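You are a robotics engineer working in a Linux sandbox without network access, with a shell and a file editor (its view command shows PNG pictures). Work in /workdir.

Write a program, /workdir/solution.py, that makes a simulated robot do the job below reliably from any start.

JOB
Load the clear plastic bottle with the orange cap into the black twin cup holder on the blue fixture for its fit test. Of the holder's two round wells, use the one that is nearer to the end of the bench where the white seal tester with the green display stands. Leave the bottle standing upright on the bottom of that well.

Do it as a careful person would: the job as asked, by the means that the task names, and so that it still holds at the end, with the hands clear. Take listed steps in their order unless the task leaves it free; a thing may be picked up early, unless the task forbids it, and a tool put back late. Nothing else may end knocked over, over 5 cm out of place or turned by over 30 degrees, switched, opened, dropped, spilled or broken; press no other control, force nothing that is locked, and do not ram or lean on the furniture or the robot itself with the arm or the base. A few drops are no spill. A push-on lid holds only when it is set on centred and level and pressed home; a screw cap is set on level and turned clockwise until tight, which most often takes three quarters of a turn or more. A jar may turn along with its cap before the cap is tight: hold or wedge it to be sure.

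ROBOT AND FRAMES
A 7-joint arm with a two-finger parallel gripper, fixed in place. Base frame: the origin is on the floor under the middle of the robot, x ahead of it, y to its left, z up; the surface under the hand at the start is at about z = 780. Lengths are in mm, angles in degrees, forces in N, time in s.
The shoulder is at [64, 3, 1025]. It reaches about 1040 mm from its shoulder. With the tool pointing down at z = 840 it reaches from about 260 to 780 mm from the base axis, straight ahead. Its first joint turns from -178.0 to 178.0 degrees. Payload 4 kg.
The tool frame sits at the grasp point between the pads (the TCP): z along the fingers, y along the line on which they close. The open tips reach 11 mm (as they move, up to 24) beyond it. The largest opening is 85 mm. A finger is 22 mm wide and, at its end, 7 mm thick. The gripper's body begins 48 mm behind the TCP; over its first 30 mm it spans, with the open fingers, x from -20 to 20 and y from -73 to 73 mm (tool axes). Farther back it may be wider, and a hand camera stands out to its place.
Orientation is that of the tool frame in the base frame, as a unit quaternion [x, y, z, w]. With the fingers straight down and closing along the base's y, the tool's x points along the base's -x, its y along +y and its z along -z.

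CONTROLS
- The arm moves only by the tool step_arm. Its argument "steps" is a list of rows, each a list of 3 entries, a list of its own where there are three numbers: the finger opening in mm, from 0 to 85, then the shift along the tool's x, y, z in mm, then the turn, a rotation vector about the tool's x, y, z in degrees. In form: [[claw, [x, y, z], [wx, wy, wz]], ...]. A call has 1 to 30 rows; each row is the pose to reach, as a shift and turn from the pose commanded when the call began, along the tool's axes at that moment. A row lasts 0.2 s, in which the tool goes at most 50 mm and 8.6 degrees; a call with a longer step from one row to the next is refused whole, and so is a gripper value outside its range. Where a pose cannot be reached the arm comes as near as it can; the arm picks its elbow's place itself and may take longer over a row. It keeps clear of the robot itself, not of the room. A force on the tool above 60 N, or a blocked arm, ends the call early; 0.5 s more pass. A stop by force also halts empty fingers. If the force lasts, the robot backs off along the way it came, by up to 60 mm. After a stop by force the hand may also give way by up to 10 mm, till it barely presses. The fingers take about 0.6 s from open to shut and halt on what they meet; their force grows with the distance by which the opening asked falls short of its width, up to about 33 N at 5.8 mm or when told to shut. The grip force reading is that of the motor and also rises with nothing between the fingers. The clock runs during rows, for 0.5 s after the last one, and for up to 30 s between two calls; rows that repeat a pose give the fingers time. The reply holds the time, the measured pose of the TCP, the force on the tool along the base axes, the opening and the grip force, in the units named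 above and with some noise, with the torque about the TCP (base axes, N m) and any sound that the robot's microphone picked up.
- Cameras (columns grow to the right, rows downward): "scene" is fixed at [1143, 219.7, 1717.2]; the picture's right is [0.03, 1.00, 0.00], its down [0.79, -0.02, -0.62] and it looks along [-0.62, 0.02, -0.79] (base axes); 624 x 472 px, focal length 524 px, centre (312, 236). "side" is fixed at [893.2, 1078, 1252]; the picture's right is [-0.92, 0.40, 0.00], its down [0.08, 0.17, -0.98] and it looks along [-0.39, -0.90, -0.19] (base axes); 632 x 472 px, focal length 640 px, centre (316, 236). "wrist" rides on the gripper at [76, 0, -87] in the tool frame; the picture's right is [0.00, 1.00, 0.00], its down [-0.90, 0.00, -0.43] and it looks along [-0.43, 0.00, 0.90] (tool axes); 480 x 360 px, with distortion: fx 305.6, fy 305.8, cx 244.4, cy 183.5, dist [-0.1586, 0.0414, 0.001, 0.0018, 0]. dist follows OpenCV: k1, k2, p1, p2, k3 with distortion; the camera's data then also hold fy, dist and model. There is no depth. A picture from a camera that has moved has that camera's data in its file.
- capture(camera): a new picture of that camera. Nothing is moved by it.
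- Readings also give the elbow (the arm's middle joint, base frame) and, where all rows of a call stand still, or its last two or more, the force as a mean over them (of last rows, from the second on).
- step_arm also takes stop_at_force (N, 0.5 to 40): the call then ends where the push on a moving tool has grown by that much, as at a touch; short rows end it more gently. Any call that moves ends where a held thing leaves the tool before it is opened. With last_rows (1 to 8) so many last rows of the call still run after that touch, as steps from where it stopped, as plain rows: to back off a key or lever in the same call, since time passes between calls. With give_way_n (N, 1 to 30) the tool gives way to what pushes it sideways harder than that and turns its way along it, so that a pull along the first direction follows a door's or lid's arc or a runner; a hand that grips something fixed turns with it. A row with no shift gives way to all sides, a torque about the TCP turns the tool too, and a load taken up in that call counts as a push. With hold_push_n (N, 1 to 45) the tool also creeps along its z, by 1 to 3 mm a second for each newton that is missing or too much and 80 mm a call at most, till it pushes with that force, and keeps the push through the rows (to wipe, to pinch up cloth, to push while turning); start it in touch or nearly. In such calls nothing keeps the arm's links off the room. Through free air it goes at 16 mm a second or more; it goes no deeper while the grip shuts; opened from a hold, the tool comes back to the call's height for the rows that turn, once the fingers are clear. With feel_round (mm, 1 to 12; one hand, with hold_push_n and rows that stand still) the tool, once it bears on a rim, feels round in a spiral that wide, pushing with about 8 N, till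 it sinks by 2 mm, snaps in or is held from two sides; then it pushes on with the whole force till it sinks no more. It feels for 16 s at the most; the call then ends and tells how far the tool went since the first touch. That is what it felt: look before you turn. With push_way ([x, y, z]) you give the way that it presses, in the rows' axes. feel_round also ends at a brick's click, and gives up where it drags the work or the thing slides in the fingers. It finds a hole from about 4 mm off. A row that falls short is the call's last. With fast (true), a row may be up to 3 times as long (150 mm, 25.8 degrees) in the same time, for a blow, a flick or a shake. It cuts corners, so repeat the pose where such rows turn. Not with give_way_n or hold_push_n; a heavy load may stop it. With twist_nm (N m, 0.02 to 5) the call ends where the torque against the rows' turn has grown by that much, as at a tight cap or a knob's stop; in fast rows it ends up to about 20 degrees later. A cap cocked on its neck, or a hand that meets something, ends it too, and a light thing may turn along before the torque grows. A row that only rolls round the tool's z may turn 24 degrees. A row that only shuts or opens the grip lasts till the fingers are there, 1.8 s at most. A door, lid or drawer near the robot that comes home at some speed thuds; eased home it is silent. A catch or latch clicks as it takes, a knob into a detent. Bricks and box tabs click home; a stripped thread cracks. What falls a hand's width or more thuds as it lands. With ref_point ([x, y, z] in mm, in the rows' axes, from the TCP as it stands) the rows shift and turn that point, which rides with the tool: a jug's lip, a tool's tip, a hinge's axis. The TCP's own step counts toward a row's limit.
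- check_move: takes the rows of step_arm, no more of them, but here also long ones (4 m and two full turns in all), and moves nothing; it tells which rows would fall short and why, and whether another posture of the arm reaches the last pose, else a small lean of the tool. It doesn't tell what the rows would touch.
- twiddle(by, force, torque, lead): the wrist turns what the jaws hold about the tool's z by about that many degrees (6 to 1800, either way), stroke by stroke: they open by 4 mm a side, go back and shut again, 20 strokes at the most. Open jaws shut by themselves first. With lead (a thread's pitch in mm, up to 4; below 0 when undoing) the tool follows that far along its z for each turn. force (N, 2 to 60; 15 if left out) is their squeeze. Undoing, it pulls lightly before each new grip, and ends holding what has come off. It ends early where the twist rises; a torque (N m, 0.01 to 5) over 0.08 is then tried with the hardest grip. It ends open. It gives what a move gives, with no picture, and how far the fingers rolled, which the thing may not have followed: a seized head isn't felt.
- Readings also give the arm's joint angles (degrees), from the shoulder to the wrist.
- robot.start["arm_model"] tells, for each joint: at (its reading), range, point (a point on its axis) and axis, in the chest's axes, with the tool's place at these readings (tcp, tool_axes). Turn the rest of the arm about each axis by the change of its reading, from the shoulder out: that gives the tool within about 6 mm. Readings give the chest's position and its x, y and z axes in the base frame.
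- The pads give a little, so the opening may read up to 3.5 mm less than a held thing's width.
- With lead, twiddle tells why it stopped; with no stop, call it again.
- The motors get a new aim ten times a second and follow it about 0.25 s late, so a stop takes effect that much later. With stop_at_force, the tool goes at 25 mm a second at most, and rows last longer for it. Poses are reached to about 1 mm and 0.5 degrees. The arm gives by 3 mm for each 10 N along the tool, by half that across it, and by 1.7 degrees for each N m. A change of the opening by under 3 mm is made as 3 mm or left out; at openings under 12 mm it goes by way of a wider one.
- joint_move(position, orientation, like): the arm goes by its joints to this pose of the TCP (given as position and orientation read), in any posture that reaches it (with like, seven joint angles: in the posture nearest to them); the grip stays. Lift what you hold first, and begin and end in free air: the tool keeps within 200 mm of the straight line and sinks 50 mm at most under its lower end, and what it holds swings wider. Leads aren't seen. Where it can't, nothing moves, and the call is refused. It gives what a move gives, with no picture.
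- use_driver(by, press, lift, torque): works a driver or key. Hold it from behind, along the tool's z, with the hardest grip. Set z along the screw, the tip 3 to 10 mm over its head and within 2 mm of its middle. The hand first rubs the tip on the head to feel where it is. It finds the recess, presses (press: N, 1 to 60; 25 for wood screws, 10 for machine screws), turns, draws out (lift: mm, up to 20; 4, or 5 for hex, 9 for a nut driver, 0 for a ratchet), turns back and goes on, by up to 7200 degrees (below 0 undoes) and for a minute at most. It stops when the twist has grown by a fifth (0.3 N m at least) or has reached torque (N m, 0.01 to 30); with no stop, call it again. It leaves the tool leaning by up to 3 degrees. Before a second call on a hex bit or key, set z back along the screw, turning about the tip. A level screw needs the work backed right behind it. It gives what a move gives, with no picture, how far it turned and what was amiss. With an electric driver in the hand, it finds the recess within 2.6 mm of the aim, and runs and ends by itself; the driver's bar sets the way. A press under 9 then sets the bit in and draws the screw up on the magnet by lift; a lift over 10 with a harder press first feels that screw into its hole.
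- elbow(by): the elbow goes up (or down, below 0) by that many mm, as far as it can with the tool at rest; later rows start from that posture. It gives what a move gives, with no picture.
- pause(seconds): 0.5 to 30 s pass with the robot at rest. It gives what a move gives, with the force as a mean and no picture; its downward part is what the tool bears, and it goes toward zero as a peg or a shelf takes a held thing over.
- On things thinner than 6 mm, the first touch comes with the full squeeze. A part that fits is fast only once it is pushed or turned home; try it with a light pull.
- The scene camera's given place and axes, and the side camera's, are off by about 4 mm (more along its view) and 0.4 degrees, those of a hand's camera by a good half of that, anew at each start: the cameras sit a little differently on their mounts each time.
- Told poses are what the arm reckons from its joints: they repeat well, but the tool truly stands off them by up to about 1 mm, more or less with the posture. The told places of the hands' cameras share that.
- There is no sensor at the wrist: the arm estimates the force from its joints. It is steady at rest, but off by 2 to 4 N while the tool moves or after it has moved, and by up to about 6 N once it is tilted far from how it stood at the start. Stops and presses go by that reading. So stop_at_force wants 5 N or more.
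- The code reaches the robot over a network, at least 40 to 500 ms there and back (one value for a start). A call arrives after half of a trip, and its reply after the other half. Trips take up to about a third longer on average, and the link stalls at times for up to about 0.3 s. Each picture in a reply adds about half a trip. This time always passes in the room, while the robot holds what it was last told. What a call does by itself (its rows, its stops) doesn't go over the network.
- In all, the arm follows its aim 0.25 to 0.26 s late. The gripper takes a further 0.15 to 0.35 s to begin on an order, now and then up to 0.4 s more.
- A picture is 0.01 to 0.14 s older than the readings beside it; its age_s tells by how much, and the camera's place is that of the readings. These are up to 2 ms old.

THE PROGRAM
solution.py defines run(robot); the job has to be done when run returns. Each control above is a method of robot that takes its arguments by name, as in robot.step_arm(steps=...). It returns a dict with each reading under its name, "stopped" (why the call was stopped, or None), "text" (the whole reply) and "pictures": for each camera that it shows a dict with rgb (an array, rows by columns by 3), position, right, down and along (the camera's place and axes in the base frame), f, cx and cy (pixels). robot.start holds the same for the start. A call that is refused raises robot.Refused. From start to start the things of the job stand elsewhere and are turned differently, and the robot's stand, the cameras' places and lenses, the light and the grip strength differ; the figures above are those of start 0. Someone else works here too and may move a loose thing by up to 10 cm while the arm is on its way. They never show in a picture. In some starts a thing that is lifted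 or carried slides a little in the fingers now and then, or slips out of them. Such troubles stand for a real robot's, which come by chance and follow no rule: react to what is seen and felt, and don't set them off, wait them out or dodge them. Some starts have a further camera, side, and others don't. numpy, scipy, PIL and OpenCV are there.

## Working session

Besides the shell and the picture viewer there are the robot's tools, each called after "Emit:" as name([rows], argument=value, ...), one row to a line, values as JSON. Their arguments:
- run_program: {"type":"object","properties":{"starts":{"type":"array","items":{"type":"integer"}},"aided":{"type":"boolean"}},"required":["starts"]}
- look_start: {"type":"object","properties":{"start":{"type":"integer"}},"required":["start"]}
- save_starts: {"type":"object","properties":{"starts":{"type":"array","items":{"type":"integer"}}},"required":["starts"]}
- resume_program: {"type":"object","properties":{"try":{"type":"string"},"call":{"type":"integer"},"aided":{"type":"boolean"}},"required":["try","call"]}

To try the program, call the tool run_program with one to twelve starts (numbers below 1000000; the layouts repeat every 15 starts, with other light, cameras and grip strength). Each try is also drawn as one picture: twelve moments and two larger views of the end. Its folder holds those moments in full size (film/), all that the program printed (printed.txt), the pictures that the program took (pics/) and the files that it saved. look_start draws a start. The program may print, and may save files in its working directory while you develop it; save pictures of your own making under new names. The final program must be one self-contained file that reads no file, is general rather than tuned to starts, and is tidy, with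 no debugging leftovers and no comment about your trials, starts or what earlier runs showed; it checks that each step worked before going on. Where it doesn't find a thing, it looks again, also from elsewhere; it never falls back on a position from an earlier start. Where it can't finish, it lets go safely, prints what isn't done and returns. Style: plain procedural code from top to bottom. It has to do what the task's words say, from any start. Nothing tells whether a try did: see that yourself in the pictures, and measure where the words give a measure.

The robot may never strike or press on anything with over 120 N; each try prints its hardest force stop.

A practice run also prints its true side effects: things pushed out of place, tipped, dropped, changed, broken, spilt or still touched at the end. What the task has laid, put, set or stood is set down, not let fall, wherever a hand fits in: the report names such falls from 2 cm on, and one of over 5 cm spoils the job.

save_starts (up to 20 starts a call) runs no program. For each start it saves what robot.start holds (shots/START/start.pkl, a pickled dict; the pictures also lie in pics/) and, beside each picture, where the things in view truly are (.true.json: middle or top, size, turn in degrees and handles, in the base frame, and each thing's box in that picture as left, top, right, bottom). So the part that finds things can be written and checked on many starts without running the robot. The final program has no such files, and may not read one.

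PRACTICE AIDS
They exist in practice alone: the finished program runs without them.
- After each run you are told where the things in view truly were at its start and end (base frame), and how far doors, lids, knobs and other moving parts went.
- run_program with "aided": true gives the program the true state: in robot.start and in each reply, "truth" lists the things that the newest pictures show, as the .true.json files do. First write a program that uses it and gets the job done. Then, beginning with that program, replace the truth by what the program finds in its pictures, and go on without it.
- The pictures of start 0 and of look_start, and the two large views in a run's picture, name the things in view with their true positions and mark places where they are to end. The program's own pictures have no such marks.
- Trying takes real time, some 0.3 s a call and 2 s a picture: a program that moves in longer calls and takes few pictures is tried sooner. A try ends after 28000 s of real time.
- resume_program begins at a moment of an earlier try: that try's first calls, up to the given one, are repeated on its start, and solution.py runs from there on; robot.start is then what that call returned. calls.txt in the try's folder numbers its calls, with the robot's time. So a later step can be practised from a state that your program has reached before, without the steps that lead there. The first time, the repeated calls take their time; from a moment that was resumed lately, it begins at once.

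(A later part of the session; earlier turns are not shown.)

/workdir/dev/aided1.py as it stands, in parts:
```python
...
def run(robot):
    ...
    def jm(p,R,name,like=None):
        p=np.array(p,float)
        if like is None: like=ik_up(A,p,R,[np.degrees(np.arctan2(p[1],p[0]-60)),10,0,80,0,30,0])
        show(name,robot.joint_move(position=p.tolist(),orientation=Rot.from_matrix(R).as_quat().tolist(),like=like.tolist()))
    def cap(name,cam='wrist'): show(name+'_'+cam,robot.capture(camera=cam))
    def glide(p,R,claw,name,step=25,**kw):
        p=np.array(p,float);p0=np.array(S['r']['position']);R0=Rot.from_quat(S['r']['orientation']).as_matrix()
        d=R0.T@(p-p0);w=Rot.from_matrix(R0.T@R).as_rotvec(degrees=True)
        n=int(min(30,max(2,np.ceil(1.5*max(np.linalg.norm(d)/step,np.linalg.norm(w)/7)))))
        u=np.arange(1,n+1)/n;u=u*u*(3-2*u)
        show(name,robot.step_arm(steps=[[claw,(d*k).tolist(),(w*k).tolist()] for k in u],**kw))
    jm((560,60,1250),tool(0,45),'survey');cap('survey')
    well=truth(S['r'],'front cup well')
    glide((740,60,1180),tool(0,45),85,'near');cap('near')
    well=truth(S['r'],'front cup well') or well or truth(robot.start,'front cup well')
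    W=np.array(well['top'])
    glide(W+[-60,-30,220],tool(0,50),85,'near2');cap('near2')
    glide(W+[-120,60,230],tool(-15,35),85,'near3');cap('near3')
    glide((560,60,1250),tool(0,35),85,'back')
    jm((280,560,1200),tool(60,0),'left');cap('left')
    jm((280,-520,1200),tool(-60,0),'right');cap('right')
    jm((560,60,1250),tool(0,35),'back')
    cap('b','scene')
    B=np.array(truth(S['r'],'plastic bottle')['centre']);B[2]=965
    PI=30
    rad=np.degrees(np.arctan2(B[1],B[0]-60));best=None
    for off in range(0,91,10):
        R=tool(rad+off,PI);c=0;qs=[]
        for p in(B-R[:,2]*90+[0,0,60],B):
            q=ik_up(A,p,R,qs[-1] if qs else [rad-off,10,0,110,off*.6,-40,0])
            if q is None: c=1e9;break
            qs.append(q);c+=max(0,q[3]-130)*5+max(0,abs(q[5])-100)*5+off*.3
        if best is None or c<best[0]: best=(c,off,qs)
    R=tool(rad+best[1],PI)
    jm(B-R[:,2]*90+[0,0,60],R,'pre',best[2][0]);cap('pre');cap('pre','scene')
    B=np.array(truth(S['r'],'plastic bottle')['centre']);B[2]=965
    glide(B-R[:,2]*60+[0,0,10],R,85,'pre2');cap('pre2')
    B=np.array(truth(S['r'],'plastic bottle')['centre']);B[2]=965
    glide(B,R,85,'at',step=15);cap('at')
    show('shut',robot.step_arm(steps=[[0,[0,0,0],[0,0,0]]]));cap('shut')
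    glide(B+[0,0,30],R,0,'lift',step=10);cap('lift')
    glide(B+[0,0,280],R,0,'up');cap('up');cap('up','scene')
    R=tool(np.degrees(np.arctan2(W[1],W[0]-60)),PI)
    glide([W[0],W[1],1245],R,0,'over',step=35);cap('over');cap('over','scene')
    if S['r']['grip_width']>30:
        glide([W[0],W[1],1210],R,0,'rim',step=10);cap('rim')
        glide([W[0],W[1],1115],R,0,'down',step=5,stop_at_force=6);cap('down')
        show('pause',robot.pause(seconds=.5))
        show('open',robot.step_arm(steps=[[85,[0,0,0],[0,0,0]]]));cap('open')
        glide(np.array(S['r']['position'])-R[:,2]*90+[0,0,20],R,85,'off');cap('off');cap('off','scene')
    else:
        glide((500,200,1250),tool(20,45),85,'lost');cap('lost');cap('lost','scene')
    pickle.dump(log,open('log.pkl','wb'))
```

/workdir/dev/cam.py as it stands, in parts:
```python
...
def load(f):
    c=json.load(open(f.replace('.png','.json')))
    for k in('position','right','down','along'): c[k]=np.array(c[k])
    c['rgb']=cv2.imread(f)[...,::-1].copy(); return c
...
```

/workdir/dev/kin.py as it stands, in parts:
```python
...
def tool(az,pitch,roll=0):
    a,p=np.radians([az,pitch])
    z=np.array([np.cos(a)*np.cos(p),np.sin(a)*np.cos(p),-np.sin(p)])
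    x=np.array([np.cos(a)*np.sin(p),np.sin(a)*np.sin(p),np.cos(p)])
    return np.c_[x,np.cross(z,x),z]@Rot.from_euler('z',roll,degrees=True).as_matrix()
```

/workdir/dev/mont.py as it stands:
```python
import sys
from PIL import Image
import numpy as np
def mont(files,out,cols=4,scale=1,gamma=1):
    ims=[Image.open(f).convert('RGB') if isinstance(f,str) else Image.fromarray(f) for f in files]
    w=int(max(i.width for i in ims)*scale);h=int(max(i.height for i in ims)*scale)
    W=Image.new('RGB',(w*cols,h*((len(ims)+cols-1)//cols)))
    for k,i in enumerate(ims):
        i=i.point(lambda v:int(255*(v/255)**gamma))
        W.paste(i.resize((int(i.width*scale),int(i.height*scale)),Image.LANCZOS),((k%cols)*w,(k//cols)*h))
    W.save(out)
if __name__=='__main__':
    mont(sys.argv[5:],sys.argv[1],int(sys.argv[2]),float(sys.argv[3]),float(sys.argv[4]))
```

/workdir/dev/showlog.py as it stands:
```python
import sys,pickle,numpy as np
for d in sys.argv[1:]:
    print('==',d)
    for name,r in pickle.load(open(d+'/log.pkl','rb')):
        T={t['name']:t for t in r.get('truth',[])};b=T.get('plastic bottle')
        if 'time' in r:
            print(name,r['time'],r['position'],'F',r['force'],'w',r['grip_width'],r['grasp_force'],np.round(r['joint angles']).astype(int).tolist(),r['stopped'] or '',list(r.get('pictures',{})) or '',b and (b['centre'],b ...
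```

```bash
cd /workdir; python3 dev/showlog.py runs/004_start3; cat > dev/logmont.py <<'E'
import sys,pickle;sys.path.insert(0,'/workdir/dev')
from mont import mont
L=pickle.load(open(sys.argv[1]+'/log.pkl','rb'))
mont([r['pictures']['wrist']['rgb'] for n,r in L if n.endswith('_wrist')],'/tmp/a.png',5,.8)
E
python3 dev/logmont.py runs/004_start3
```

```text
== runs/004_start3
survey 8.4 [559.5, 60.1, 1249.4] F [2.4, 1.7, 1.4] w 85.1 0.2 [14, -4, 2, 89, 11, 50, -15]   ([444.0, 99.0, 875.0], 0) []
near 11.5 [740.7, 59.0, 1180.9] F [2.6, 3.4, 1.3] w 85.1 0.1 [10, 21, 4, 72, 5, 42, -9]   ([444.0, 99.0, 875.0], 0) []
near2 13.5 [810.2, -17.1, 1154.5] F [1.5, 0.3, 1.2] w 85.1 0.1 [-3, 34, -2, 52, -1, 53, 2]   ([444.0, 99.0, 875.0], 0) []
near3 15.6 [749.2, 72.1, 1167.2] F [2.6, 1.6, 0.8] w 85.1 0.0 [34, 23, 26, 81, 28, 31, -47]   ([444.0, 99.0, 875.0], 0) []
back 18.9 [560.8, 60.5, 1251.0] F [1.2, 1.3, 0.5] w 85.1 0.0 [38, -9, 20, 101, 29, 37, -33]   ([444.0, 99.0, 875.0], 0) []
left 24.1 [279.8, 560.2, 1200.2] F [0.6, 0.9, 0.6] w 85.1 0.0 [78, 12, 1, 126, -22, -50, 14]   ([444.0, 99.0, 875.0], 0) []
right 36.6 [280.0, -520.2, 1200.0] F [4.5, 1.4, -0.9] w 85.1 0.1 [-73, 8, 4, 132, 22, -52, -14]   ([444.0, 99.0, 875.0], 0) []
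back 41.9 [559.7, 60.6, 1250.0] F [1.3, 0.9, 1.2] w 85.1 0.0 [9, -8, -4, 100, 18, 35, -23]   ([444.0, 99.0, 875.0], 0) []
pre 49.0 [410.3, 28.5, 1069.7] F [0.2, 0.9, -0.1] w 85.1 0.1 [-40, 12, 3, 121, 123, -82, -45]   ([444.0, 99.0, 875.0], 0) []
pre2 50.7 [421.4, 53.0, 1005.5] F [1.0, 1.3, 0.2] w 85.1 0.1 [-39, 19, -1, 128, 117, -71, -35]   ([444.0, 99.0, 875.0], 0) []
at 52.8 [443.8, 98.6, 964.7] F [-1.6, -0.1, 0.9] w 85.1 0.1 [-32, 25, -5, 131, 106, -62, -28]   ([444.0, 99.0, 875.0], 0) []
shut 55.0 [444.0, 98.8, 964.9] F [-1.2, 0.4, 1.5] w 40.9 29.9 [-32, 25, -5, 131, 106, -62, -27]   ([444.0, 99.0, 876.0], 0) []
lift 56.6 [444.6, 98.4, 995.4] F [-0.1, 1.5, 0.4] w 40.9 30.6 [-32, 20, -5, 129, 109, -64, -35]   ([444.0, 99.0, 906.0], 0) []
up 60.3 [443.9, 98.7, 1245.3] F [0.3, 1.5, -0.3] w 40.9 29.8 [-31, -1, -3, 99, 120, -88, -82]   ([443.0, 99.0, 1156.0], 0) []
over 65.6 [869.9, 9.8, 1244.7] F [1.2, 1.5, -1.1] w 40.9 29.1 [16, 34, 33, 55, 145, -37, -161]   ([870.0, 10.0, 1155.0], 0) []
rim 67.6 [869.8, 12.4, 1210.1] F [1.9, 0.4, -1.5] w 40.9 29.7 [18, 35, 35, 60, 140, -33, -156]   ([869.0, 13.0, 1120.0], 1) []
down 74.2 [868.7, 11.6, 1122.1] F [1.2, 1.9, 0.4] w 40.9 29.6 [13, 36, 22, 73, 134, -17, -143] stopped in row 29: the force on the tool changed by as much as was asked; the commanded pose now lies on the row's line, as far along as the tool got  ([869.0, 12.0, 1032.0], 0) []
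pause 75.3 [867.7, 11.8, 1122.1] F [0.8, 1.2, 0.1] w 40.9 29.6 [13, 36, 22, 73, 134, -16, -143]   ([867.0, 12.0, 1032.0], 0) []
open 76.9 [867.6, 11.1, 1121.4] F [2.2, 1.2, -0.2] w 85.1 0.0 [13, 36, 22, 73, 134, -16, -143]   ([866.0, 12.0, 1032.0], 0) []
off 79.8 [790.6, 11.4, 1185.9] F [2.3, -0.1, -0.6] w 85.1 0.0 [22, 23, 32, 82, 138, -21, -147]   ([866.0, 12.0, 1032.0], 0) []
```

View /tmp/a.png

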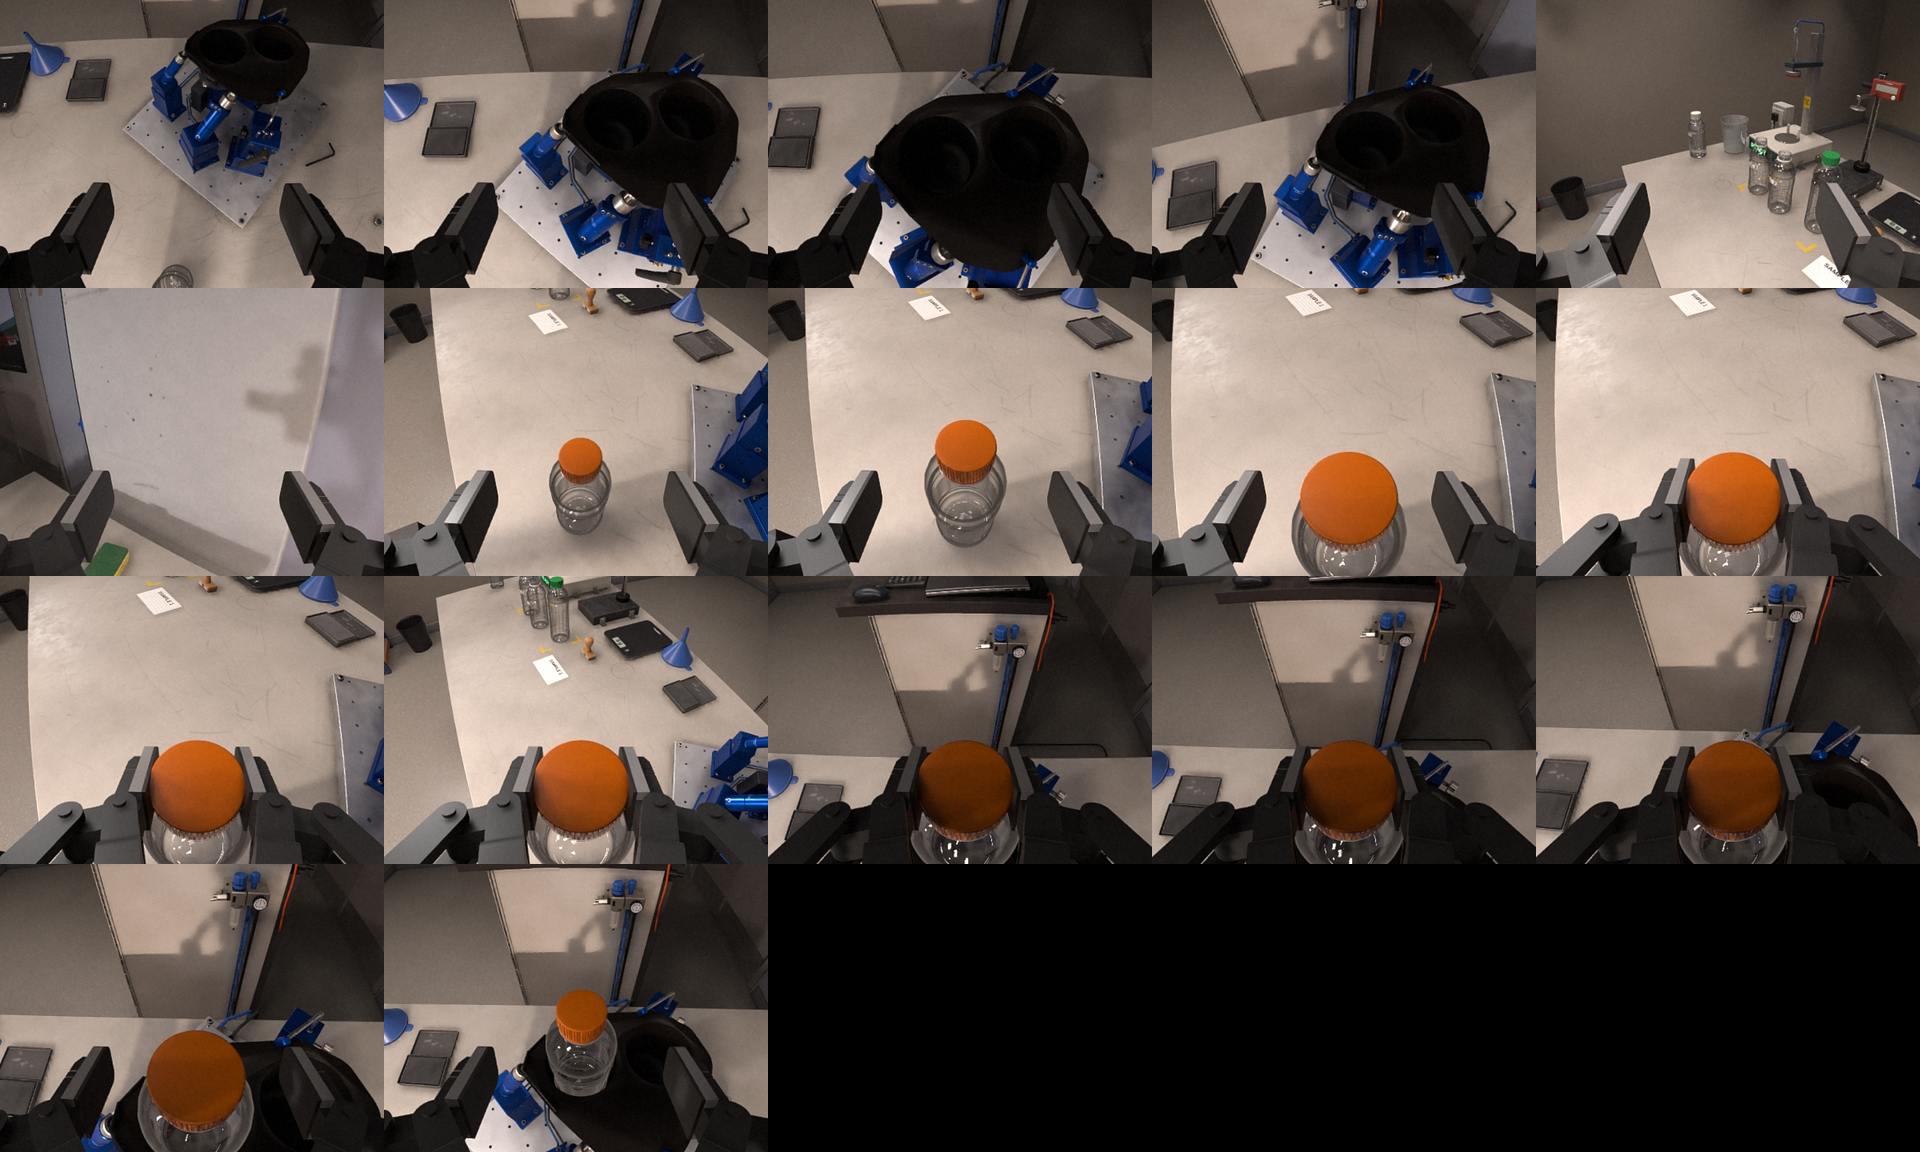

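View /workdir/runs/004_start3/film.png

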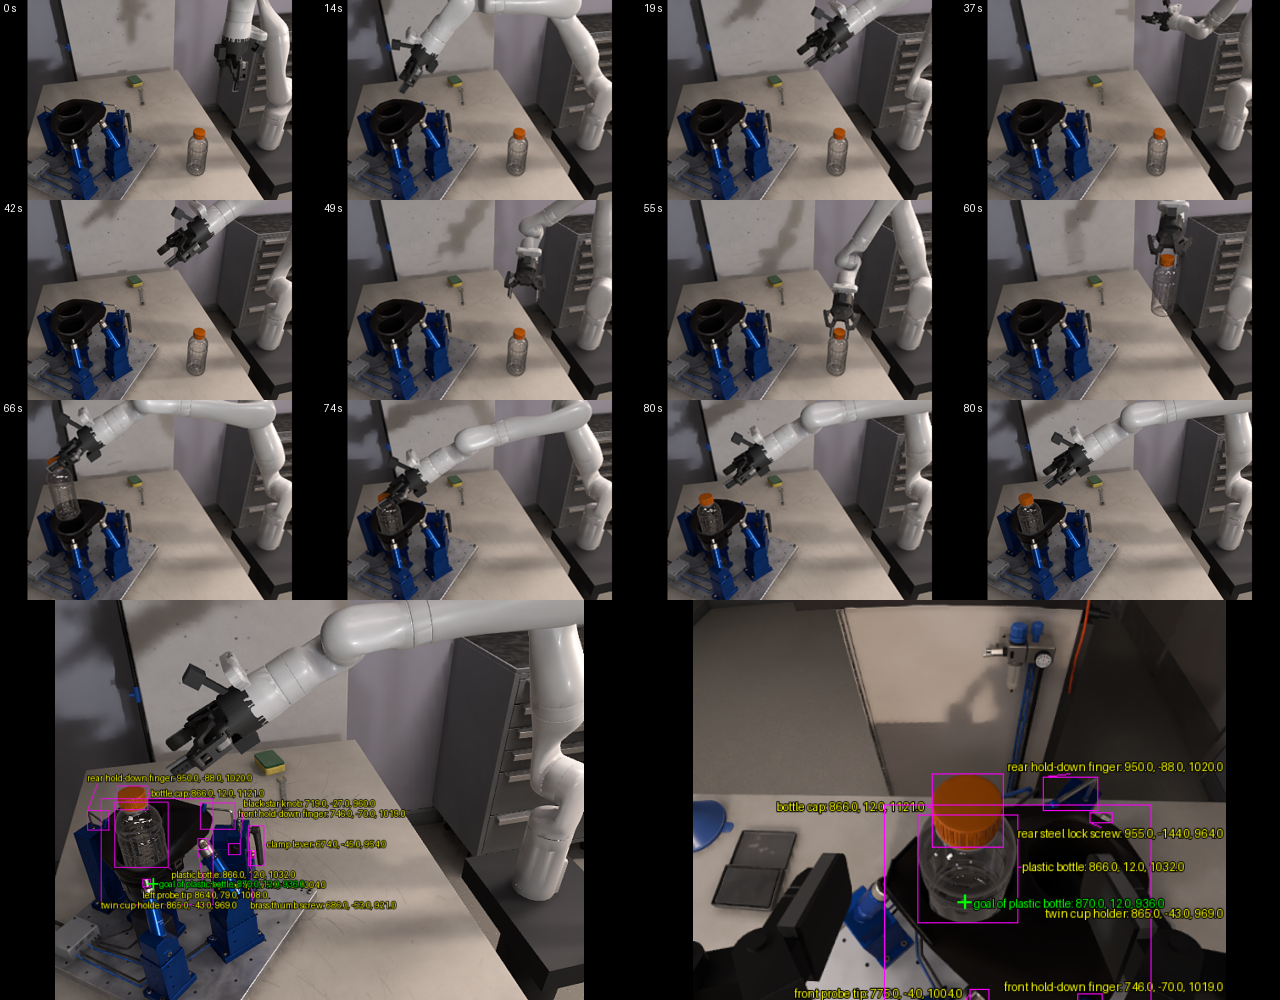

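```bash
cd /workdir; python3 - <<'E'
s=open('dev/aided1.py').read()
s=s.replace("jm((280,560,1200),tool(60,0),'left');cap('left')","jm((250,520,1280),tool(65,0),'left');cap('left')\n    jm((450,330,1330),tool(70,5),'left2');cap('left2')")
s=s.replace("jm((280,-520,1200),tool(-60,0),'right');cap('right')","jm((450,-200,1330),tool(-70,15),'right');cap('right')")
s=s.replace("for off in range(0,91,10):","for off in range(30,91,10):")
s=s.replace("[rad-off,10,0,110,off*.6,-40,0]","[rad-off,10,0,110,-80,60,130]")
s=s.replace("+off*.3","+off*.3+max(0,abs(q[6])-150)*3")
s=s.replace("np.arctan2(W[1],W[0]-60)),PI)","np.arctan2(W[1],W[0]-60))+18,PI)")
s=s.replace("    glide(B+[0,0,30],R,0,'lift',step=10);cap('lift')\n","    glide(B+[0,0,30],R,0,'lift',step=10);cap('lift')\n    log.append(('check',robot.check_move(steps=[[0,[0,0,100],[0,0,0]],[0,[0,0,900],[0,0,0]]])))\n")
s=s.replace("stop_at_force=6","stop_at_force=5")
s=s.replace("    glide(B+[0,0,280],R,0,'up');cap('up');cap('up','scene')\n","    if S['r']['grip_width']>30 and not S['r']['stopped']: glide(B+[0,0,280],R,0,'up');cap('up');cap('up','scene')\n")
open('dev/aided1.py','w').write(s)
E
cat dev/kin.py dev/aided1.py > solution.py
```

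```text
(no output)
```

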